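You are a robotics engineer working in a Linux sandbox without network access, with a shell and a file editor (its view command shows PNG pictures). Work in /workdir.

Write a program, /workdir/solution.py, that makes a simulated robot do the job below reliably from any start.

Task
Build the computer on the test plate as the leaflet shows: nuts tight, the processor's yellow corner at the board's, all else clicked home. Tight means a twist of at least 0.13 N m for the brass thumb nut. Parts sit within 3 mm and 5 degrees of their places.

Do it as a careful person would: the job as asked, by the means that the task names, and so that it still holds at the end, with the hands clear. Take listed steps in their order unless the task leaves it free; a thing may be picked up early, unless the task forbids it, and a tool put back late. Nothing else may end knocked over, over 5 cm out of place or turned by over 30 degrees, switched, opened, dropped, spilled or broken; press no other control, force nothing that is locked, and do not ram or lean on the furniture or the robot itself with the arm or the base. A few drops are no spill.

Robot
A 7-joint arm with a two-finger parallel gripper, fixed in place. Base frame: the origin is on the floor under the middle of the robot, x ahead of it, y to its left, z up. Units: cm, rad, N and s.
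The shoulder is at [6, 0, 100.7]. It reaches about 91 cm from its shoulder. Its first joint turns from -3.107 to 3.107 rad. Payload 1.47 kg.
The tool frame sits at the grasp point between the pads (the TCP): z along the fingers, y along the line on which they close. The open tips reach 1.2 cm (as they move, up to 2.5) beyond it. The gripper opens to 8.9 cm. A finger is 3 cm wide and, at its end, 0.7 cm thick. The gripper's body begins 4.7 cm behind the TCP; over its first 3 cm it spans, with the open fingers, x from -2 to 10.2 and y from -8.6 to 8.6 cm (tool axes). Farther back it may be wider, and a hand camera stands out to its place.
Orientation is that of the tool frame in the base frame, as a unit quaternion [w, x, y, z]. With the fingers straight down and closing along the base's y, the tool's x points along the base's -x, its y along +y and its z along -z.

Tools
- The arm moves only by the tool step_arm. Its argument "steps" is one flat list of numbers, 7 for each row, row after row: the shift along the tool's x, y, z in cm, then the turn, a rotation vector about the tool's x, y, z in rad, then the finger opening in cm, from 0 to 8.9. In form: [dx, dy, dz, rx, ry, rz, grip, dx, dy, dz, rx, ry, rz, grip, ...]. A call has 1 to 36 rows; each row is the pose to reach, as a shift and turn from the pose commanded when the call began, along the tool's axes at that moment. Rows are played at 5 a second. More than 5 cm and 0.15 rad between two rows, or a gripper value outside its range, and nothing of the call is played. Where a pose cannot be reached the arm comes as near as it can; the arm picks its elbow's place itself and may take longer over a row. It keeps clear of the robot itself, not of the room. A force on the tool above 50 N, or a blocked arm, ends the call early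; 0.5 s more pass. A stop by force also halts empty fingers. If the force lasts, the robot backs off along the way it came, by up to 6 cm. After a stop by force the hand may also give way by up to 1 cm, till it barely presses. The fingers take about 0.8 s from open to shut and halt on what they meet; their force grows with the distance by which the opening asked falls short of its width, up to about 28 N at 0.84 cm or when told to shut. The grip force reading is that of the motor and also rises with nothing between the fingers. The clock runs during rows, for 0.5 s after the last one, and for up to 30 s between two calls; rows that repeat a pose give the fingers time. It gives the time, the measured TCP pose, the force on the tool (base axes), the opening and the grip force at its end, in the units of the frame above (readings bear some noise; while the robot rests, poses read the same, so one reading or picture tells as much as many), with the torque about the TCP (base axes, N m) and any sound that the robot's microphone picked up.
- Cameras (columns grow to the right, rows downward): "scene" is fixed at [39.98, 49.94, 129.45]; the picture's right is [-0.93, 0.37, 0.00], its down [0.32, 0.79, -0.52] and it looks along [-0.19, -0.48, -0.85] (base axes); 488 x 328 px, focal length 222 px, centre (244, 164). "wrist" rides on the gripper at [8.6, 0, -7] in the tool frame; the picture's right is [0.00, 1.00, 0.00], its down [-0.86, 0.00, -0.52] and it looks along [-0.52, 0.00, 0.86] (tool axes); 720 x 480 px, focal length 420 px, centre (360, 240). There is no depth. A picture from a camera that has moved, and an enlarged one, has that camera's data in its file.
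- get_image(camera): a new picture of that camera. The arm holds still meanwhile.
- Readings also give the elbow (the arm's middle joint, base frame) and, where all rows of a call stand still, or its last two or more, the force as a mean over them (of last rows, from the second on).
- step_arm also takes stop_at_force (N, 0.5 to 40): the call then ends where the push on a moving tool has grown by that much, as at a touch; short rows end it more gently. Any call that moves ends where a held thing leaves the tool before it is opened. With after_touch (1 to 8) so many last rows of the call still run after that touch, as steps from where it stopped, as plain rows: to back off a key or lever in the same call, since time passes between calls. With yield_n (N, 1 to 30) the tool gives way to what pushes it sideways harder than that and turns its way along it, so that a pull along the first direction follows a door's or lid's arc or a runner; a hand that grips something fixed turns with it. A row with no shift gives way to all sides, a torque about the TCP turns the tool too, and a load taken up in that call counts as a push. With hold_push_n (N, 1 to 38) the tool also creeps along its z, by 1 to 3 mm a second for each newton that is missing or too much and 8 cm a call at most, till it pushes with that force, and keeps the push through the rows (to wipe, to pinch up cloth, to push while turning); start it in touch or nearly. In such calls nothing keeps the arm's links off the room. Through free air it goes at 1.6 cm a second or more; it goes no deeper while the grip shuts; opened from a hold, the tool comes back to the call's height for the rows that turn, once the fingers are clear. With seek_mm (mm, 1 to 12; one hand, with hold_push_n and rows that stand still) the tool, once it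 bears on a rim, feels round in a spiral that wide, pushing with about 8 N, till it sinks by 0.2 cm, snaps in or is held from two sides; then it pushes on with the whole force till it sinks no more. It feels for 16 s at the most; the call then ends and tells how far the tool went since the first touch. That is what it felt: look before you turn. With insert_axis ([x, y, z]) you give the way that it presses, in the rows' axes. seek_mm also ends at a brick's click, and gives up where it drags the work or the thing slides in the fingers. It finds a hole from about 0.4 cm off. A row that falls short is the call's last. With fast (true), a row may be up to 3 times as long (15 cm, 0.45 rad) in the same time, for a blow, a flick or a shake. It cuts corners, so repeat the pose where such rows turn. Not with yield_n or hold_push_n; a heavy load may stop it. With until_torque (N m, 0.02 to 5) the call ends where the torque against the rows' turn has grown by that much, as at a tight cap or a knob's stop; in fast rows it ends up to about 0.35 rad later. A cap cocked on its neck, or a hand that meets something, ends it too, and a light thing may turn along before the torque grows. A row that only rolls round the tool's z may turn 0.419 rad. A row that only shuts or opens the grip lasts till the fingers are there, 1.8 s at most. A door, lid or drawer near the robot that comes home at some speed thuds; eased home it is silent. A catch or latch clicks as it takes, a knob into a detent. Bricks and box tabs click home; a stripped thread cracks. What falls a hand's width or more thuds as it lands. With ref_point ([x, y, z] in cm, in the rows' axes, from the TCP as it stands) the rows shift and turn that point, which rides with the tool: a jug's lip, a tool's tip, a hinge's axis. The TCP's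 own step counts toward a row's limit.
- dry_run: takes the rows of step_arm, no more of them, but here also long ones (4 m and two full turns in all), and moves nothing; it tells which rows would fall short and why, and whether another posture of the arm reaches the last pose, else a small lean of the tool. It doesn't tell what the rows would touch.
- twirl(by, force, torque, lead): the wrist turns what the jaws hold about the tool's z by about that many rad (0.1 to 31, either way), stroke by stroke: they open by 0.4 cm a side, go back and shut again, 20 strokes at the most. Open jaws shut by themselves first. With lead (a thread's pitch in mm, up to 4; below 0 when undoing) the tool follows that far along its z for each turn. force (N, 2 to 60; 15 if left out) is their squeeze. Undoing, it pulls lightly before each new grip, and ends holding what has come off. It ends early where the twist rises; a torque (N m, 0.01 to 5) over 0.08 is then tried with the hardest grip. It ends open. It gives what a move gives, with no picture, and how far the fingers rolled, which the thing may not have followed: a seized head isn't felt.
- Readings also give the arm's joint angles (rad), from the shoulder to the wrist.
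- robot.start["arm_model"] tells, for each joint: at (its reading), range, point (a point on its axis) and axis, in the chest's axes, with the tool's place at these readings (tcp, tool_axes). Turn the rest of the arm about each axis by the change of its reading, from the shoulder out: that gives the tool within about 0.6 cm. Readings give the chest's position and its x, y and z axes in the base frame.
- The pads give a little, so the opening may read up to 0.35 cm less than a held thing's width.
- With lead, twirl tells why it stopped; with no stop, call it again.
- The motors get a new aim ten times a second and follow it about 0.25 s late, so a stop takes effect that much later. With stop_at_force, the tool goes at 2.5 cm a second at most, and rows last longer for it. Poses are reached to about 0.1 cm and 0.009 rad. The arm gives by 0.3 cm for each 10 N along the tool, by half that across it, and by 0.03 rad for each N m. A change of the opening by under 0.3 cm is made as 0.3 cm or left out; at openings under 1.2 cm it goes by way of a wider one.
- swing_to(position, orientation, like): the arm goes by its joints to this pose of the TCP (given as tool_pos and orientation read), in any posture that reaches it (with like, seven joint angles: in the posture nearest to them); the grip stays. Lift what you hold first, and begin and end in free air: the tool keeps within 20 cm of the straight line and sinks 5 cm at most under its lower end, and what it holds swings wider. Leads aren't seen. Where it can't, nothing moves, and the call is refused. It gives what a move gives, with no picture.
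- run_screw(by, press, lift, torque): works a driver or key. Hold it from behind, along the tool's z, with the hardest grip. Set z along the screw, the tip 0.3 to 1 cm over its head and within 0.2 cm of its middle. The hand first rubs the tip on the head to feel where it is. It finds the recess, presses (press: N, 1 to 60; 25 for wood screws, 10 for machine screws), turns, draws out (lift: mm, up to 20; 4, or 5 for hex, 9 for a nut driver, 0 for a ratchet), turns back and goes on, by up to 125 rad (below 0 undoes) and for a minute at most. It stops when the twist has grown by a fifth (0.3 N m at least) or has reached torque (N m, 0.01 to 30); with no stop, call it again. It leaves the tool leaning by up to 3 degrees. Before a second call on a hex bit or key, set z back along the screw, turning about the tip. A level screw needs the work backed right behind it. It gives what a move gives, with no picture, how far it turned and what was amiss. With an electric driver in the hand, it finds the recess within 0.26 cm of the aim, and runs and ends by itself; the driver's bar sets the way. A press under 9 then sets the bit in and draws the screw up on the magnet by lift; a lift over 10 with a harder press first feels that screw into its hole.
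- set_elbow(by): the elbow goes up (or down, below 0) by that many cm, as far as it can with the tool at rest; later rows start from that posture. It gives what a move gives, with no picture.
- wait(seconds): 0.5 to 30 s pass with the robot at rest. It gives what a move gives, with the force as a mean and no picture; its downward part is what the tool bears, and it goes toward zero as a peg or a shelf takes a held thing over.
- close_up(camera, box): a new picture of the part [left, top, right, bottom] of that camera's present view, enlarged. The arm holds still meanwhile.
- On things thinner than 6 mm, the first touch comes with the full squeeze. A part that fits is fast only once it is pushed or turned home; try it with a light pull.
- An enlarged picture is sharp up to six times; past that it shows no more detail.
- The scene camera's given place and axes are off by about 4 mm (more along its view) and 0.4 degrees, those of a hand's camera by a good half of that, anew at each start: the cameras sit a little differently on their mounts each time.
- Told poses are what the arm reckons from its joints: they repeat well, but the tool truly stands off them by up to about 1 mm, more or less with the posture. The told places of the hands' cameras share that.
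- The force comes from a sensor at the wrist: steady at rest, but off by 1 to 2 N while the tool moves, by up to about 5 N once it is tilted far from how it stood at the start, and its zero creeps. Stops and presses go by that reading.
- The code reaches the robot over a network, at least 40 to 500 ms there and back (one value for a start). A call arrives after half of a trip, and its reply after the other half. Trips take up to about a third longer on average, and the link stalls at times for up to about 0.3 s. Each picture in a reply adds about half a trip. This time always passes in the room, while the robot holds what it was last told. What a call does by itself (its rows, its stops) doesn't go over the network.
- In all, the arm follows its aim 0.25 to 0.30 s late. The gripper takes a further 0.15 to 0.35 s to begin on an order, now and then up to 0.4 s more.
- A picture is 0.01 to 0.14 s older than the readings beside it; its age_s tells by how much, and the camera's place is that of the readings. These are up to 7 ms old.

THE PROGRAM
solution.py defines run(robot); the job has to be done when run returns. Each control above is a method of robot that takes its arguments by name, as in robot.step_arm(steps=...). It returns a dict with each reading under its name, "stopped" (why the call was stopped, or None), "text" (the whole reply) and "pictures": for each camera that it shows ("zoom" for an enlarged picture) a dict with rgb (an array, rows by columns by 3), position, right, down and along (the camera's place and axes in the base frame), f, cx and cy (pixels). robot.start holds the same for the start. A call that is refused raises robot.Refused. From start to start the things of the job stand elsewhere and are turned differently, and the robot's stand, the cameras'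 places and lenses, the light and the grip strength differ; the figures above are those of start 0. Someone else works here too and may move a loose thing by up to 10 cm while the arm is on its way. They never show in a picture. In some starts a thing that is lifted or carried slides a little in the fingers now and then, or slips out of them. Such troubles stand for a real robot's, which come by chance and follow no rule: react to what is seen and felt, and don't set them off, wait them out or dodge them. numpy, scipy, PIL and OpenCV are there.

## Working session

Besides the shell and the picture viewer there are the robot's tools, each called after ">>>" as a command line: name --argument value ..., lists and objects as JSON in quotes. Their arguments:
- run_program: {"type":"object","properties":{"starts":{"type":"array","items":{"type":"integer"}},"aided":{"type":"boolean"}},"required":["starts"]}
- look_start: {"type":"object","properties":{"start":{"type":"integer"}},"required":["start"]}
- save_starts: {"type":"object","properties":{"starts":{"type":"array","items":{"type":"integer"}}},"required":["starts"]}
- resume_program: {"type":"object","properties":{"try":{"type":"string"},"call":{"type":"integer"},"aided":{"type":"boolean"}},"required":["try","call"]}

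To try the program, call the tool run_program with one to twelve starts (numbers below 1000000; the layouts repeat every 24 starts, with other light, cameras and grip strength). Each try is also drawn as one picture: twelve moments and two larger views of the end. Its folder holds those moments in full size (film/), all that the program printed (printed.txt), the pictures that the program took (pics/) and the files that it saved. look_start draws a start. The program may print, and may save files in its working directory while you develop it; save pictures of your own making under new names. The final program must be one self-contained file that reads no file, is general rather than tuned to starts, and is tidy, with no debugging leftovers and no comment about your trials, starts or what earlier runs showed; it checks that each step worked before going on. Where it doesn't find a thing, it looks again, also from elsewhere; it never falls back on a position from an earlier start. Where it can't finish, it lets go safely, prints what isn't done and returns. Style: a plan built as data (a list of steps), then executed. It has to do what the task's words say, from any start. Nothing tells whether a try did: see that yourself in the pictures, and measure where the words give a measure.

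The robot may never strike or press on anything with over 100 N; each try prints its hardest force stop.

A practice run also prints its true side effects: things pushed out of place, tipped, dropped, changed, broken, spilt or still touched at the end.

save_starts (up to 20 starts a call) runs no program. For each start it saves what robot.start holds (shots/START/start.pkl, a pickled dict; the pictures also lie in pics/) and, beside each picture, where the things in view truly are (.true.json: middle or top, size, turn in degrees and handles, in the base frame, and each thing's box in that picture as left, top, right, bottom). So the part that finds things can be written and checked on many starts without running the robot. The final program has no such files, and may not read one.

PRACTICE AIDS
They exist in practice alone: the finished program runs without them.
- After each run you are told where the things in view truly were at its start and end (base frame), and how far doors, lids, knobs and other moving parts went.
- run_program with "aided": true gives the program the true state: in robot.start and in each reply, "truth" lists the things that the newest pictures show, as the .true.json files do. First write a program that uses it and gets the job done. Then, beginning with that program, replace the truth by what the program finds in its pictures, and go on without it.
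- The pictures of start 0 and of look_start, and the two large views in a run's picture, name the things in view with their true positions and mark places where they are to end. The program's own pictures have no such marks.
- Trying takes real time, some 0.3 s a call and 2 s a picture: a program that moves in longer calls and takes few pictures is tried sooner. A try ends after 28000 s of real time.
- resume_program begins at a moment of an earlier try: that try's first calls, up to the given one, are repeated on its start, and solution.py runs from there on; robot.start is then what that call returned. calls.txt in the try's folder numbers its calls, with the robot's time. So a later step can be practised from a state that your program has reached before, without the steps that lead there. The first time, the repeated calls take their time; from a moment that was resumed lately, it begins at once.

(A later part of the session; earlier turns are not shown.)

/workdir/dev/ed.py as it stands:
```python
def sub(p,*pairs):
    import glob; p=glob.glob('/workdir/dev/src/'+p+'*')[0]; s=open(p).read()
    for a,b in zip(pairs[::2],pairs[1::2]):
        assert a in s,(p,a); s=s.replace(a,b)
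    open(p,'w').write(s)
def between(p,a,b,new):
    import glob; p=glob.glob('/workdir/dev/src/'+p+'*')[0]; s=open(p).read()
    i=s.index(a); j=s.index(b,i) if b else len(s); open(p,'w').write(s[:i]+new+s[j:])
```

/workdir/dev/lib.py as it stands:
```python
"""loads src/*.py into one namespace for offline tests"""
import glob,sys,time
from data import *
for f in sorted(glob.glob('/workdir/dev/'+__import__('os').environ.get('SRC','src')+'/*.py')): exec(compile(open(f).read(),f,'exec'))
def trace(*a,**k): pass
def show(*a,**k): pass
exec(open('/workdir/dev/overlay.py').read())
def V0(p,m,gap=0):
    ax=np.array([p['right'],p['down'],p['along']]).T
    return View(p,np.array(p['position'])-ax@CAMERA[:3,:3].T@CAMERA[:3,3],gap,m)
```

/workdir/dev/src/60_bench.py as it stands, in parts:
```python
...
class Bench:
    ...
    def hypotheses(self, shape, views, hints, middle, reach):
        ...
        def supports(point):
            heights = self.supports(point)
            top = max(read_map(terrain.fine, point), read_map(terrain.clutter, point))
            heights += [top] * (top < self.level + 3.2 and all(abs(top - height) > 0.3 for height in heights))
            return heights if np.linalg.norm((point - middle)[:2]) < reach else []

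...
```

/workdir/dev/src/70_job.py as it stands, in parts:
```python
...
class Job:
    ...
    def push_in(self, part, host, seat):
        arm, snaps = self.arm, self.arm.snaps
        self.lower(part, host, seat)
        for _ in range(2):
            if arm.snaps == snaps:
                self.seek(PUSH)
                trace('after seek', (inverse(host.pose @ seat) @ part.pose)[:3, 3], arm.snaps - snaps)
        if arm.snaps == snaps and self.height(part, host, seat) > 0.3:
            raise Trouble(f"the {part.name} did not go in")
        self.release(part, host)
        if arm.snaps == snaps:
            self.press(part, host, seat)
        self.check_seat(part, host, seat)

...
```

```bash
cd /workdir/dev; python3 - <<'E'
from ed import *
sub('60',"            heights += [top] * (top < self.level + 3.2 and all(abs(top - height) > 0.3 for height in heights))\n","            if top < self.level + 3.2 and all(abs(top - height) > 0.3 for height in heights):\n                heights.append(top)\n")
E
cat > lost.sh <<'E'
python3 t_lost.py nut cell processor dongle > /tmp/o1 2>&1 & python3 t_lost.py memory card power sink fan > /tmp/o2 2>&1; wait; if grep -q Traceback /tmp/o1 /tmp/o2; then tail -n 8 /tmp/o1 /tmp/o2; else sort -k4,4 -k3,3 /tmp/o1 /tmp/o2; fi
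E
sh lost.sh
```

```text
025 12 fan          q 0.89 err [-0.04  0.08 -0.02] tilt 0/0 yaw 43/43 1s 
025 18 fan          q 0.94 err [ 0.02 -0.    0.07] tilt 0/0 yaw -0/90 1s 
025 4 fan          q 0.83 err [ 0.01 -0.07 -0.11] tilt 0/0 yaw 8/8 1s 
025 9 fan          q 0.93 err [-0.06  0.01  0.06] tilt 0/0 yaw 42/132 1s 
025 11 dongle       q 0.88 err [ 0.01  0.08 -0.04] tilt 0/0 yaw -88/-88 4s 
025 12 dongle       q 0.88 err [-0.07  0.03 -0.07] tilt 0/0 yaw -86/-85 4s 
025 18 dongle       q 0.86 err [-0.05 -0.06 -0.79] tilt 0/0 yaw -82/-84 4s 
025 4 dongle       q 0.83 err [-0.06  0.02 -0.16] tilt 0/0 yaw -91/-93 4s 
025 9 dongle       q 0.89 err [-0.07  0.1   0.02] tilt 98/90 yaw -33/-19 3s 
026 10 dongle       q 0.90 err [-0.09 -0.04 -0.2 ] tilt 90/96 yaw 43/85 5s 
026 3 dongle       q 0.81 err [-0.04  0.02  0.02] tilt 0/0 yaw -90/-91 6s 
025 11 processor    q 0.92 err [-0.    0.04 -0.01] tilt 0/0 yaw -85/-85 2s 
025 12 processor    q 0.76 err [-0.15  0.07 -0.05] tilt 0/0 yaw -85/-85 2s 
025 4 processor    q 0.81 err [-0.06 -0.08  0.17] tilt 1/0 yaw -91/-91 2s 
025 9 processor    q 0.69 err [-0.07  0.02  0.25] tilt 6/0 yaw -89/-89 2s 
026 0 processor    q 0.75 err [ 0.   -0.03  0.06] tilt 0/0 yaw -89/-90 3s 
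026 3 processor    q 0.95 err [-0.01  0.01  0.07] tilt 0/0 yaw -89/-89 2s 
025 11 graphics car q 0.52 err [ 0.05  0.1  -0.03] tilt 97/96 yaw -6/-9 3s 
025 12 graphics car q 0.47 err [-0.11  0.1  -0.47] tilt 90/81 yaw 100/-176 3s 
025 18 graphics car q 0.57 err [ 0.06 -0.04  0.29] tilt 81/76 yaw 152/-174 3s 
025 4 graphics car q 0.49 err [-0.33 -0.25 -0.13] tilt 92/90 yaw 173/-108 4s 
025 9 graphics car q 0.62 err [-0.64  0.05  0.24] tilt 85/105 yaw -55/-9 3s 
026 0 graphics car q 0.62 err [-0.55 -0.03  0.29] tilt 98/76 yaw 174/176 6s 
026 10 graphics car q 0.68 err [-0.09 -0.02  0.01] tilt 0/1 yaw 175/175 1s 
025 11 coin cell    q 0.94 err [ 0.09  0.08 -0.09] tilt 0/180 yaw -0/93 1s [array([1.4, 2.2, 0.5], dtype=float32)]
025 12 coin cell    q 0.70 err [ 0.11 -0.19 -0.41] tilt 58/138 yaw -116/121 0s [array([0., 0., 0.], dtype=float32)]
025 18 coin cell    q 0.99 err [ 0.06 -0.02 -0.03] tilt 0/180 yaw 0/20 1s [array([0.9, 1.6, 0.4], dtype=float32)]
025 4 coin cell    q 0.44 err [-0.07  0.26  0.09] tilt 58/52 yaw -71/-87 0s [array([2.2, 1.7, 0.6], dtype=float32)]
025 9 coin cell    q 0.35 err [ 0.04 -0.44  0.2 ] tilt 74/129 yaw -54/49 0s [array([0.4, 0. , 0.1], dtype=float32)]
026 0 coin cell    q 0.97 err [-0.01 -0.    0.  ] tilt 0/0 yaw -94/-94 1s [array([2.2, 2.9, 8.3, 4.4], dtype=float32)]
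026 10 coin cell    q 0.94 err [-0.04  0.   -0.01] tilt 0/0 yaw -95/-93 1s [array([1.8, 2.1, 4.3, 4.5], dtype=float32)]
025 11 second memor q 0.96 err [-1.04  0.02  1.2 ] tilt 108/98 yaw 91/-90 3s 
025 12 second memor q 0.91 err [-0.1   0.04 -0.06] tilt 0/0 yaw -86/-86 8s 
025 18 second memor q 0.92 err [-0.03 -0.01  0.01] tilt 0/0 yaw -84/-84 7s 
025 4 second memor q 0.97 err [-0.75 -0.06 -0.35] tilt 90/78 yaw 85/-95 5s 
025 9 second memor q 0.87 err [-0.07  0.    0.02] tilt 0/0 yaw -89/-89 6s 
025 11 first memory q 0.86 err [ 0.06  0.05 -1.48] tilt 59/125 yaw -90/-90 4s 
025 12 first memory q 0.97 err [-0.05  0.06  0.05] tilt 0/5 yaw -90/-90 7s 
025 18 first memory q 0.91 err [ 0.05 -0.04 -0.06] tilt 0/3 yaw -87/-87 8s 
025 4 first memory q 0.97 err [ 0.01 -0.08 -0.37] tilt 90/78 yaw -95/-95 5s 
025 9 first memory q 0.88 err [-0.1   0.02 -0.04] tilt 7/5 yaw 91/-89 6s 
025 11 power module q 0.73 err [ 0.05  0.11 -0.17] tilt 90/90 yaw -77/61 4s 
025 12 power module q 0.75 err [-0.07 -0.08  0.07] tilt 88/90 yaw -1/-29 3s 
025 18 power module q 0.30 err [ 0.36  0.81 -0.44] tilt 71/180 yaw -132/70 1s 
025 4 power module q 0.74 err [ 0.03 -0.04 -0.16] tilt 89/90 yaw -106/-170 4s 
025 9 power module q 0.75 err [-0.01 -0.02  0.08] tilt 91/90 yaw -21/-17 4s 
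025 11 first nut    q 0.65 err [ 0.01  0.03 -0.04] tilt 90/90 yaw 54/145 2s 
025 12 first nut    q 0.87 err [-0.08  0.02 -0.03] tilt 0/0 yaw 4/94 2s 
025 18 first nut    q 0.85 err [ 0.02 -0.    0.07] tilt 0/0 yaw -2/-93 2s 
025 4 first nut    q 0.85 err [ 0.13 -0.02  0.14] tilt 6/0 yaw -19/-55 1s 
025 11 second nut   q 0.74 err [ 0.03  0.06 -0.03] tilt 90/90 yaw -32/56 1s 
025 18 second nut   q 0.84 err [ 0.04 -0.    0.05] tilt 0/0 yaw -12/156 2s 
025 9 second nut   q 0.68 err [-0.06 -0.01  0.03] tilt 90/90 yaw 137/51 2s 
025 11 third nut    q 0.86 err [0.01 0.09 0.  ] tilt 0/0 yaw 4/-175 2s 
025 12 third nut    q 0.85 err [-0.12  0.02  0.  ] tilt 0/0 yaw 3/-174 2s 
025 18 third nut    q 0.84 err [0.04 0.01 0.05] tilt 0/0 yaw -0/-110 2s 
025 4 third nut    q 0.68 err [-0.01 -0.05 -0.17] tilt 90/90 yaw -43/20 2s 
025 9 third nut    q 0.82 err [-0.07  0.03  0.08] tilt 0/0 yaw 1/-163 2s 
025 11 heat sink    q 0.75 err [ 0.08  0.02 -0.04] tilt 0/0 yaw 5/-175 1s 
025 18 heat sink    q 0.79 err [ 0.01 -0.05  0.  ] tilt 0/0 yaw 83/-97 1s 
025 4 heat sink    q 0.80 err [-0.03 -0.08 -0.19] tilt 0/0 yaw -0/180 1s 
025 9 heat sink    q 0.70 err [-0.11  0.06  0.02] tilt 0/0 yaw 79/80 1s 
```

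```bash
cd /workdir/runs; for s in 2 7 17 23; do echo "== $s"; awk '/plan processor/{p=1} p' 024_start$s/log.txt | grep -E "plan|lowered|after seek|pushed|feel|early" | cut -d' ' -f3- | cut -c1-75 | sed 's/cost.*//' | tr '\n' ';' | sed 's/plan/\n/g; s/lowered True/L/g; s/after seek/S/g; s/  */ /g'; echo; done
```

```text
== 2

 processor to 0 ;feel -0.021;L [ 0.01 -0.04 -0.03] [0.55 0.2 0.84];
 coin cell to 0 ;feel -0.021;L [-0.03 0. 0.16] [0.35 0.37 0.9 ];pushed False [-8. -5.8 20.4] 1;
 heat sink to 0 ;L [-0.03 -0.03 0.07] [0.05 0.74 1.1 ];S [-0.03 -0.01 -0.08] 1;
 fan to 0 ;L [0.01 0. 0.09] [-0.17 0.45 1.14];S [ 0.02 0.01 -0.08] 1;
 second memory module to 0 ;L [-0.02 0. 0. ] [0.1 0.7 0.89];S [-0.06 -0.03 -0.15] 1;
 first memory module to 0 ;L [-0.05 -0.01 -0.07] [0.29 0.63 1.15];S [-0.03 -0.03 -0.19] 1;
 dongle to 0 ;L [-0.03 0.01 0.83] [0.17 0.11 0.5 ];S [-0.02 -0.03 -0.12] 1;
 power module to 31 ;
 power module to 0 ;L [-0.02 0.02 0.77] [-0.21 0.69 -0.42];S [-0.03 0.01 -0.01] 1;
 graphics card to 0 ;L [ 0.03 -0.02 0.15] [-0.37 0.44 0.45];S [ 0.07 -0.04 -0.03] 1;
== 7

 processor to 0 ;feel 0.009;L [ 0.03 0.03 -0.04] [-1.09 -1.06 -0.02];
 coin cell to 0 ;feel 0.002;L [ 0.05 -0.02 0.05] [-1.19 -0.47 1.05];pushed False [-12.9 -6.1 23.8] 1;
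 heat sink to 0 ;L [ 0.03 -0.03 0.03] [-0.97 -0.7 0.44];S [ 0. 0.01 -0.14] 1;
 fan to 0 ;L [ 0.01 -0.01 0.02] [-0.8 -0.27 0.5 ];S [ 0.03 0.01 -0.12] 1;
 second memory module to 0 ;L [-0.01 0.05 0.22] [-0.74 -0.34 0.52];S [-0.01 0.02 0.09] 1;
 first memory module to 0 ;L [-0.01 0. 0.17] [-0.75 -0.66 0.28];S [-0.07 -0.01 0.03] 1;
 dongle to 0 ;L [ 0.06 -0.01 0.77] [-0.81 -0.98 0.31];S [ 0.06 0.03 -0.16] 1;
 power module to 0 ;L [-0.08 0.02 0.71] [-0.12 -0.62 -0.24];S [-0.79 0.03 -0.47] 1;
 graphics card to 0 ;L [-0.03 -0.01 0.1 ] [-0.68 -0.76 0.42];S [-0.1 0.03 0.06] 0;S [-0.05 0.07 -0.11] 1;
== 17

 processor to 0 ;feel 0.006;L [ 0.01 0.04 -0.02] [-0.1 -0.33 0.44];
 coin cell to 0 ;feel -0.007;L [-0.02 0.01 0.12] [-1.02 -0.47 1.16];pushed False [-12.5 -8.3 29.2] 1;
 heat sink to 0 ;L [-0.02 0.01 0.5 ] [-0.38 -0.4 0.65];S [-0.06 0.02 0.22] 1;
 fan to 0 ;L [-0.04 0.04 -0.02] [-0.47 -0.54 0.49];S [-0.06 0.05 -0.15] 1;
 second memory module to 0 ;L [-0.03 0.01 0.29] [-0.28 -0.4 0.66];S [-0.02 -0. 0.13] 1;
 first memory module to 0 ;L [-0.04 -0.03 0.18] [-0.12 -0.06 0.11];S [-0. -0.01 0.14] 0;S [-0.02 -0.02 -0.01] 1;
 dongle to 0 ;L [0.01 0.01 0.69] [-0.22 -0.5 0.74];S [ 0.05 0.02 -0.11] 1;
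 power module to 32 ;
 power module to 0 ;L [0.05 0.08 0.79] [-0.09 -0.31 -0.73];S [ 0.01 0.06 -0.01] 1;
 graphics card to 0 ;L [-0.03 -0.01 0.06] [-0.68 0.08 -0.28];S [-0.04 0.01 -0.09] 1;
== 23

 processor to 0 ;feel 0.050;L [0.03 0. 0.01] [ 0.9 -0.4 -0.42];
 coin cell to 0 ;feel 0.009;L [-0.07 0.02 0.16] [ 0.25 -0.18 0.11];pushed False [-6.9 -7.8 18.3] 1;
 heat sink to 0 ;L [ 0.02 -0.02 0.07] [ 0.52 -0.19 -0.91];S [ 0.02 -0. -0.07] 1;
 fan to 0 ;L [0.02 0. 0.05] [ 0.68 0.04 -0.22];S [ 0.04 0. -0.09] 1;
 second memory module to 0 ;L [ 0.03 -0.03 0.27] [ 0.6 -0.18 -0.01];S [ 0.02 -0.02 0.15] 1;
 first memory module to 0 ;L [ 0. -0.02 0.24] [ 1.09 -0.34 0.07];S [ 0.03 -0. 0.05] 1;
 dongle to 0 ;L [-0.05 -0. 0.78] [ 0.9 -0.3 -0.83];S [-0.06 -0.02 -0.13] 1;
 power module to 28 ;
 power module to 16 ;
 power module to 0 ;L [-0.02 0.01 0.8 ] [ 0.85 0.28 -1.3 ];S [0.01 0.05 0.03] 1;
 graphics card to 0 ;L [ 0.03 -0. 0.09] [ 0.86 0.11 -0.4 ];S [ 0.1 -0.03 -0.08] 1;
```

```bash
cd /workdir/dev; wc -l src/*; cat src/10_geometry.py src/20_shapes.py
```

```text
   73 src/10_geometry.py
  313 src/20_shapes.py
  326 src/30_vision.py
  172 src/40_arm.py
  182 src/50_planning.py
  285 src/60_bench.py
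  306 src/70_job.py
 1657 total
"""Builds the computer on the test plate, in the order of the leaflet.

Things are found by fitting the outlines of their models to wrist pictures. Grasps and
put-downs are chosen against a height map of the bench. Each part is lined up with its
seat in one picture of both, pushed home, and checked by sound, touch and sight.
Lengths are in cm, angles in rad; a pose is a 4 x 4 matrix.
"""
from collections import namedtuple
from functools import lru_cache
from itertools import product

import cv2
import numpy as np
from scipy.spatial.transform import Rotation

# ------------------------------------------------------------------ geometry

X, Y, Z = np.eye(3)


def pose(position=(0, 0, 0), axes=np.eye(3)):
    matrix = np.eye(4)
    matrix[:3, :3], matrix[:3, 3] = axes, position
    return matrix


def spin(vector):
    """The pose that turns by a rotation vector."""
    return pose(axes=cv2.Rodrigues(np.asarray(vector, float))[0])


def at(x=0.0, y=0.0, z=0.0, yaw=0.0):
    return pose((x, y, z)) @ spin(Z * yaw)


def inverse(frame):
    return pose(-frame[:3, 3] @ frame[:3, :3], frame[:3, :3].T)


def place(frame, points):
    return np.asarray(points) @ frame[:3, :3].T + frame[:3, 3]


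def turned(frame, vector, pivot):
    """The frame turned about a point, by a rotation vector in the base's axes."""
    return pose(pivot) @ spin(vector) @ pose(-np.asarray(pivot)) @ frame


def turn_of(frame):
    return Rotation.from_matrix(frame[:3, :3]).as_rotvec()


def apart(a, b):
    """Distance and angle between two poses."""
    return np.linalg.norm(a[:3, 3] - b[:3, 3]), np.linalg.norm(turn_of(inverse(a) @ b))


def unit(vectors):
    return vectors / (np.linalg.norm(vectors, axis=-1, keepdims=True) + 1e-12)


def wrap(angle):
    return (angle + np.pi) % (2 * np.pi) - np.pi


def corners(low, high):
    return np.array(list(product(*zip(low, high))), float)


def spaced(length, spacing):
    """Fractions from 0 to 1 that divide a length into steps no longer than the spacing."""
    return np.linspace(0, 1, int(np.ceil(abs(length) / spacing - 1e-9)) + 1)


# ------------------------------------------------------------------ models of the things

# A cue says how the inside of an outline differs from the outside, as weights of the
# channels of a view: lightness, redness, greenness, yellowness and lack of colour.
LIGHT, RED, GREEN, YELLOW, GREY = np.eye(5)
DARK, PURPLE, BLUE = -LIGHT, -GREEN, -YELLOW
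NOT_BLUE, NOT_GREEN, NOT_RED = YELLOW, -GREEN, -RED

# The patch of colour by which a thing is first noticed, and how strong that colour is at least.
Mark = namedtuple("Mark", "cue centre width area least", defaults=[-np.inf])
# A block of a part that the fingers may pinch across one axis, where along it, and from which sides.
Hold = namedtuple("Hold", "axis low high shifts cost sides", defaults=[(0,), 0.0, (Z,)])


class Shape:
    """Edge points for the camera, and solids for the hand to keep clear of."""

    def __init__(self, spacing, mark, holds=(), symmetry=1, rests=(Z,), feel=None):
        self.spacing, self.mark, self.holds = spacing, mark, holds
        self.symmetry = symmetry  # how many turns about z leave it the same
        self.rests = rests        # its directions that can point up when it lies still, the usual one first
        self.feel = feel          # a point on its top that a fingertip can touch or press
        self.edges = np.zeros((0, 21))
        self.solids = []  # the corners of its blocks and drums
        self.cores = []   # the limits of blocks just inside those

    def edge(self, start, end, face_a, face_b, inward, cue, rounding=0.0, count=None):
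        """An edge is seen as an outline where just one of its two faces is in view."""
        count = count or max(2, round(np.linalg.norm(end - start) / self.spacing))
        rows = [np.r_[start + (end - start) * share, unit(end - start), face_a, face_b, inward, cue, rounding]
                for share in 0.1 + 0.8 * (np.arange(count) + 0.5) / count]
        self.edges = np.vstack([self.edges, rows])

    def face(self, cue, points, normal=Z, count=None):
        points = np.array(points, float)
        for start, end in zip(points, np.roll(points, -1, axis=0)):
            inward = unit(np.cross(normal, end - start))
            inward *= np.sign(inward @ (points.mean(axis=0) - start))
            self.edge(start, end, normal, np.zeros(3), inward, cue, count=count)

    def patch(self, cue, x, y, z, length, width, normal=Z):
        signs = [(-1, -1), (1, -1), (1, 1), (-1, 1)]
        self.face(cue, [(x + i * length / 2, y + j * width / 2, z) for i, j in signs], normal)

    def disc(self, cue, x, y, z, radius, count=12, normal=Z):
        ring = np.arange(count) * 2 * np.pi / count
        outer = radius / np.cos(np.pi / count)
        self.face(cue, [(x + outer * np.cos(a), y + outer * np.sin(a), z) for a in ring], normal, count=1)

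    def box(self, cue, x, y, z, length, width, rounding=0.0):
        """A block around (x, y) between the two heights z; without a cue it is only solid."""
        limits = np.array([(x - length / 2, y - width / 2, z[0]), (x + length / 2, y + width / 2, z[1])])
        self.solids.append(corners(*limits))
        self.cores.append(limits + [[0.03 + rounding], [-0.03 - rounding]])
        if cue is None:
            return
        for along, i, j in product(range(3), (0, 1), (0, 1)):
            first, second = (along + 1) % 3, (along + 2) % 3
            start, end = limits.copy()
            start[first] = end[first] = limits[i, first]
            start[second] = end[second] = limits[j, second]
            face_a, face_b = np.eye(3)[first] * (2 * i - 1), np.eye(3)[second] * (2 * j - 1)
            self.edge(start, end, face_a, face_b, -face_a - face_b, cue, rounding)

    def drum(self, cue, x, y, z, radius, count=16):
        half = np.pi / count
        ring = [np.array([np.cos(a), np.sin(a), 0]) for a in np.arange(2 * count + 1) * half]
        self.solids.append(np.array([(x, y, height) + radius * out for out in ring[::2] for height in z]))
        self.cores.append(np.array([(x - 0.69 * radius, y - 0.69 * radius, z[0] + 0.03),
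                                    (x + 0.69 * radius, y + 0.69 * radius, z[1] - 0.03)]))
        if cue is None:
            return
        for before, out, after in zip(ring[::2], ring[1::2], ring[2::2]):
            foot, head = [(x, y, height) + radius * out for height in z]
            self.edge(foot, head, before, after, -out, cue)
            for rim, cap in ((foot, -Z), (head, Z)):
                along = 0.01 * np.cross(Z, out)
                self.edge(rim - along, rim + along, out, cap, -out - cap, cue, count=1)

    def include(self, other, frame):
        edges = other.edges.copy()
        edges[:, :15] = (edges[:, :15].reshape(-1, 5, 3) @ frame[:3, :3].T).reshape(-1, 15)
        edges[:, :3] += frame[:3, 3]
        self.edges = np.vstack([self.edges, edges])
        self.cores += [np.sort(place(frame, core), axis=0) for core in other.cores]

    @property
    def outline(self):
        return np.vstack(self.solids)

    @property
    def hulls(self):
        return [(solid.min(axis=0), solid.max(axis=0)) for solid in self.solids]

    @property
    def radius(self):
        return np.linalg.norm(self.outline - self.mark.centre, axis=1).max()

    def variants(self, frame):
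        """All poses that look the same as this one."""
        return [frame @ at(yaw=2 * np.pi * k / self.symmetry) for k in range(self.symmetry)]

    def resting(self, up):
        """The pose in which it lies on z = 0 with this direction of its own pointing up."""
        turn = spin(unit(np.cross(up, Z) + 1e-6 * X) * np.arccos(up @ Z))
        return at(z=-place(turn, self.outline)[:, 2].min()) @ turn


STUDS = [(9.5, 8.5), (-9.5, 8.5), (9.5, -8.5), (-9.5, -8.5)]
PLATE_TOP, STUD_TOP, BOARD_LEVEL, HOLDER_TOP, REST_LEVEL = 0.8, 3.0, 2.16, 0.8, 2.66
ROUND = 24


def plate_shape():
    shape = Shape(1.2, Mark(YELLOW, (0, 9.4, PLATE_TOP), 1.6, 19, 0.45), feel=(0, 0, PLATE_TOP))
    shape.box(NOT_BLUE, 0, 0, (0, PLATE_TOP), 23, 21, rounding=0.1)
    for _ in range(3):
        shape.patch(YELLOW, 0, 9.4, PLATE_TOP, 12, 1.6)
    for x, y in STUDS:
        shape.drum(YELLOW, x, y, (PLATE_TOP, 2.0), 0.42, count=8)
        shape.drum(YELLOW, x, y, (2.0, STUD_TOP - 0.1), 0.2, count=8)
    return shape


def board_shape():
    """Its origin lies in the middle of its upper face."""
    holds = [Hold(1, (-2, -7.19, 0.04), (2, -3.91, 0.62))]
    shape = Shape(0.9, Mark(GREEN, (0, 0, 0), 16, 330), holds)
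    shape.box(GREEN, 0, 0, (-0.16, 0), 21, 19)
    for x, y in STUDS:
        shape.disc(LIGHT, x, y, 0, 0.56, count=16)
    capacitors = ([(x, 6.3) for x in range(-2, 4)] + [(-5, 3.4 + 0.9 * k) for k in range(4)]
                  + [(-9.2, -2 + 1.2 * k) for k in range(4)])
    for x, y in capacitors:
        shape.drum(None, x, y, (0, 0.57), 0.3)
        shape.disc(LIGHT, x, y, 0.57, 0.29, count=6)
    shape.box(None, 0.5, 2, (0, 0.5), 4.4, 4.4)
    shape.patch(NOT_GREEN, 0.5, 2, 0.48, 4.4, 4.4)
    shape.face(RED, [(-2.5, -1, 0), (-1.25, -1, 0), (-2.5, 0.25, 0)])
    for y in (-4.3, -6.8):
        shape.box(BLUE, 0, y, (0, 0.62), 14, 0.78, rounding=0.08)
        for x in (-7.17, 7.17):
            shape.box(None, x, y, (0, 1.17), 0.41, 0.67)
            shape.patch(LIGHT, x, y, 1.17, 0.41, 0.67)
    shape.box(NOT_GREEN, -7.2, 1.2, (0, 0.72), 0.67, 8.94, rounding=0.08)
    shape.box(BLUE, -4.4, -1.7, (0, 1.56), 2.2, 2.2)
    shape.drum(NOT_GREEN, 6, -1.3, (0, 0.52), 1.19)
    for x in (-3.05, 4.05):
        shape.drum(NOT_GREEN, x, 2, (0, 0.77), 0.39, count=8)
        shape.drum(None, x, 2, (0.77, 1.74), 0.16)
    for x, width, top in [(-3.1, 1.7, 2.67), (-1, 1.7, 2.97), (1.1, 1.7, 2.67), (3.1, 1.4, 1.57)]:
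        shape.box(None, x, 8.3, (0, top), width, 2.4)
        shape.patch(LIGHT, x, 8.3, top, width, 2.4)
    shape.box(NOT_GREEN + LIGHT, 9.2, 1.5, (0, 1.1), 1.3, 5.4, rounding=0.05)
    shape.box(None, 6.2, 4.8, (0, 1.26), 1.53, 0.79)
    shape.patch(LIGHT, 6.2, 4.8, 1.26, 1.53, 0.79)
    return shape


def nut_shape():
    holds = [Hold(1, (-0.3, -0.93, 0.75), (0.3, 0.93, 2.08)),
             Hold(1, (-0.83, -0.93, 1.18), (0.83, 0.93, 2.08), shifts=(0, -0.55, 0.55), sides=(X,)),
             Hold(1, (-0.3, -0.93, 1.18), (0.3, 0.93, 2.0), sides=(-Z,))]
    shape = Shape(0.3, Mark(YELLOW, (0, 0, 1.6), 1.8, 3.2, 0.25), holds, symmetry=ROUND, rests=(Z, X, -Z))
    shape.drum(NOT_BLUE, 0, 0, (0, 1.18), 0.63)
    shape.drum(NOT_BLUE, 0, 0, (1.18, 2.08), 0.91)
    shape.disc(RED + LIGHT, 0, 0, 2.08, 0.9, count=40)
    return shape


def processor_shape():
    holds = [Hold(axis, (-1.63, -1.63, 0.15), (1.63, 1.63, 0.43)) for axis in (0, 1)]
    shape = Shape(0.35, Mark(LIGHT, (0, 0, 0.43), 3.2, 10.5), holds, feel=(0, 0, 0.43))
    shape.box(GREEN, 0, 0, (0, 0.15), 3.75, 3.75)
    shape.box(None, 0, 0, (0.15, 0.43), 3.25, 3.25)
    shape.patch(LIGHT, 0, 0, 0.41, 3.25, 3.25)
    shape.face(YELLOW, [(-1.55, -1.55, 0.43), (-0.65, -1.55, 0.43), (-1.55, -0.65, 0.43)], count=7)
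    return shape


def cell_shape():
    holds = [Hold(1, (-0.3, -1, 0), (0.3, 1, 0.32), sides=(Z, -Z))]
    shape = Shape(0.3, Mark(LIGHT, (0, 0, 0.16), 2, 3.1), holds, symmetry=ROUND, feel=(0, 0, 0.32))
    shape.drum(None, 0, 0, (0, 0.32), 1.0)
    shape.disc(LIGHT, 0, 0, 0.31, 0.99, count=36)
    shape.disc(LIGHT, 0, 0, 0.01, 0.99, count=36, normal=-Z)
    return shape


def sink_shape():
    holds = [Hold(axis, (-2.8, -2.8, 1.4), (2.8, 2.8, 3.0), cost=cost) for axis, cost in ((1, 0), (0, 1))]
    shape = Shape(0.45, Mark(NOT_BLUE, (0, 0, 2.6), 5.6, 38), holds, symmetry=2, feel=(0, 0, 3))
    shape.box(None, 0, 0, (0, 2.55), 5.2, 5.2)
    shape.box(GREY + DARK / 2, 0, 0, (2.55, 3.0), 5.6, 5.6, rounding=0.05)
    for y in (-2.55, 2.55):
        shape.edge(np.array([-2.5, y, 3]), np.array([2.5, y, 3]), Z, 0 * Z, -Y * np.sign(y), LIGHT)
    for x in (-3.5, 3.5):
        shape.box(GREY + DARK / 2, x, 0, (0, 0.39), 1.6, 1.4, rounding=0.03)
    return shape


def fan_shape():
    holds = [Hold(1, (-2.5, -2.5, 0.5), (2.5, 2.5, 1.5))]
    shape = Shape(0.5, Mark(LIGHT, (0, 0, 1.4), 1.7, 2.3), holds, symmetry=4, feel=(0, 0, 1.5))
    shape.box(GREY + DARK / 2, 0, 0, (0, 1.5), 5, 5, rounding=0.05)
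    shape.disc(LIGHT, 0, 0, 1.49, 0.84, count=30)
    return shape


def memory_shape():
    holds = [Hold(1, (-1.5, -0.3, 1.6), (1.5, 0.3, 3.2), shifts=(0, -2, 2))]
    shape = Shape(0.6, Mark(RED, (0, 0, 2.4), 1.0, 16, 0.2), holds, rests=(Z, Y, -Y), feel=(0, 0, 3.2))
    shape.box(None, 0, 0, (0, 3.1), 13.3, 0.13)
    shape.box(RED, 0, 0, (0.75, 3.2), 12.7, 0.6, rounding=0.05)
    shape.face(NOT_RED, [(-5.6, -0.3, 1.3), (-0.7, -0.3, 1.3), (-0.7, -0.3, 2.6), (-5.6, -0.3, 2.6)], -Y)
    for x in (-6.35, 6.35):
        shape.edge(np.array([x, -0.25, 3.18]), np.array([x, 0.25, 3.18]), Z, 0 * X, -X * np.sign(x), RED, count=4)
    return shape


def dongle_shape():
    holds = [Hold(axis, (-0.85, -0.45, 2.5), (0.85, 0.45, 4.2), cost=cost, sides=(Z, X, Y))
             for axis, cost in ((1, 0), (0, 0.5))]
    shape = Shape(0.2, Mark(PURPLE, (0, 0, 2.9), 1.4, 3.2), holds, rests=(Z, X, Y), feel=(0, 0, 4.2))
    shape.box(PURPLE, 0, 0, (1.2, 4.2), 1.7, 0.9, rounding=0.2)
    shape.spacing = 0.6
    shape.box(GREY + LIGHT, 0, 0, (0, 1.2), 1.2, 0.45)
    return shape


def module_shape():
    holds = [Hold(0, (-0.59, -1.5, 1.9), (0.59, 1.5, 3.6)),
             Hold(1, (-0.59, -2.3, 2.2), (0.59, 2.3, 3.6), shifts=(0, -0.4, 0.4), cost=0.5, sides=(X, Z)),
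             Hold(1, (-0.6, -2.62, 0.92), (0.6, 2.62, 1.59), cost=1, sides=(X, Z, -Z)),
             Hold(2, (-0.46, -1.5, 0), (0.46, 1.5, 3.6), cost=1, sides=(X,))]
    shape = Shape(0.35, Mark(YELLOW, (0, 0, 2.6), 2, 9.5, 0.45), holds, symmetry=2, rests=(X, Z, -Z), feel=(0, 0, 3.6))
    shape.box(LIGHT, 0, 0, (0, 0.92), 0.93, 5.0, rounding=0.03)
    shape.box(LIGHT, 0, 0, (0.92, 1.59), 1.2, 5.24, rounding=0.05)
    shape.box(YELLOW, 0, 0, (1.59, 3.6), 1.18, 4.6, rounding=0.05)
    for x in (-0.59, 0.59):
        shape.edge(np.array([x, -2.3, 1.6]), np.array([x, 2.3, 1.6]), X * np.sign(x), 0 * X, Z, YELLOW)
    return shape


def card_shape():
    """Its circuit board lies in the plane x = 0, with its own heat sink on the +x side."""
    holds = [Hold(0, (-0.08, -1.4, 3.7), (0.92, 1.4, 5.4), shifts=(0, -1.4, 1.4))]
    shape = Shape(0.5, Mark(BLUE, (0, 0, 3.3), 5, 40), holds, rests=(Z, X, -X), feel=(0, 0, 5.8))
    shape.box(None, 0, 0, (0, 0.65), 0.16, 8.3)
    shape.box(BLUE, 0, 0, (0.65, 5.8), 0.16, 10)
    shape.box(DARK, 0.5, 0, (1.9, 5.4), 0.84, 6)
    shape.box(None, 0.41, 4.4, (1.9, 5.5), 0.67, 1.2)
    shape.face(LIGHT, [(0.08, 3.8, 5.5), (0.75, 3.8, 5.5), (0.75, 5, 5.5), (0.08, 5, 5.5)], count=4)
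    return shape


PLATE, BOARD, NUT = plate_shape(), board_shape(), nut_shape()
PROCESSOR, CELL, SINK, FAN = processor_shape(), cell_shape(), sink_shape(), fan_shape()
MEMORY, DONGLE, MODULE, CARD = memory_shape(), dongle_shape(), module_shape(), card_shape()

# The pockets of the parts holder, whose origin is in the middle of its upper face.
POCKETS = {
    "processor": (PROCESSOR, at(7.8, -5.5, 1)),
    "coin cell": (CELL, at(7.8, 0.5, 1)),
    "first memory module": (MEMORY, at(-3.2, -6.2)),
    "second memory module": (MEMORY, at(-3.2, -2.2)),
    "dongle": (DONGLE, at(7.8, 6.2)),
    "graphics card": (CARD, at(-3.2, 6.2, 0, -np.pi / 2)),
}


def holder_shape(stocked):
    shape = Shape(0.8, Mark(RED, (-3.2, -2.2, 2.4), 1.0, 16, 0.2))
    shape.box(NOT_BLUE, 0, 0, (-HOLDER_TOP, 0), 22, 17, rounding=0.05)
    for y, post in ((-6.2, 6.77), (-2.2, 6.77), (6.2, 5.16)):
        shape.box(None, -3.2, y, (0, 0.62), 2 * post, 0.7)
        for x in (-post, post):
            shape.box(None, x - 3.2, y, (0, 1.75), 0.65, 0.75)
    shape.box(None, -3.2, 1.8, (0, 0.5), 5.6, 1.55)
    shape.box(None, 7.8, 6.2, (0, 0.7), 1.8, 1.05)
    shape.box(None, 7.8, -5.5, (0, 1), 2.4, 2.4)
    shape.drum(None, 7.8, 0.5, (0, 1), 0.6)
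    for part, frame in POCKETS.values() if stocked else ():
        shape.include(part, frame)
    return shape


HOLDER, STOCKED_HOLDER = holder_shape(False), holder_shape(True)


class Thing:
    """A thing of the job. It moves along with its host: the thing it sits on, or the arm."""

    def __init__(self, name, shape, frame, host=None):
        self.name, self.shape, self.host = name, shape, host
        self.pose = frame

    @property
    def pose(self):
        return self.host.pose @ self.offset if self.host else self.offset

    @pose.setter
    def pose(self, frame):
        self.offset = inverse(self.host.pose) @ frame if self.host else frame

    @property
    def centre(self):
        return place(self.pose, self.shape.mark.centre)

    def put_on(self, host):
        frame, self.host = self.pose, host
        self.pose = frame
```

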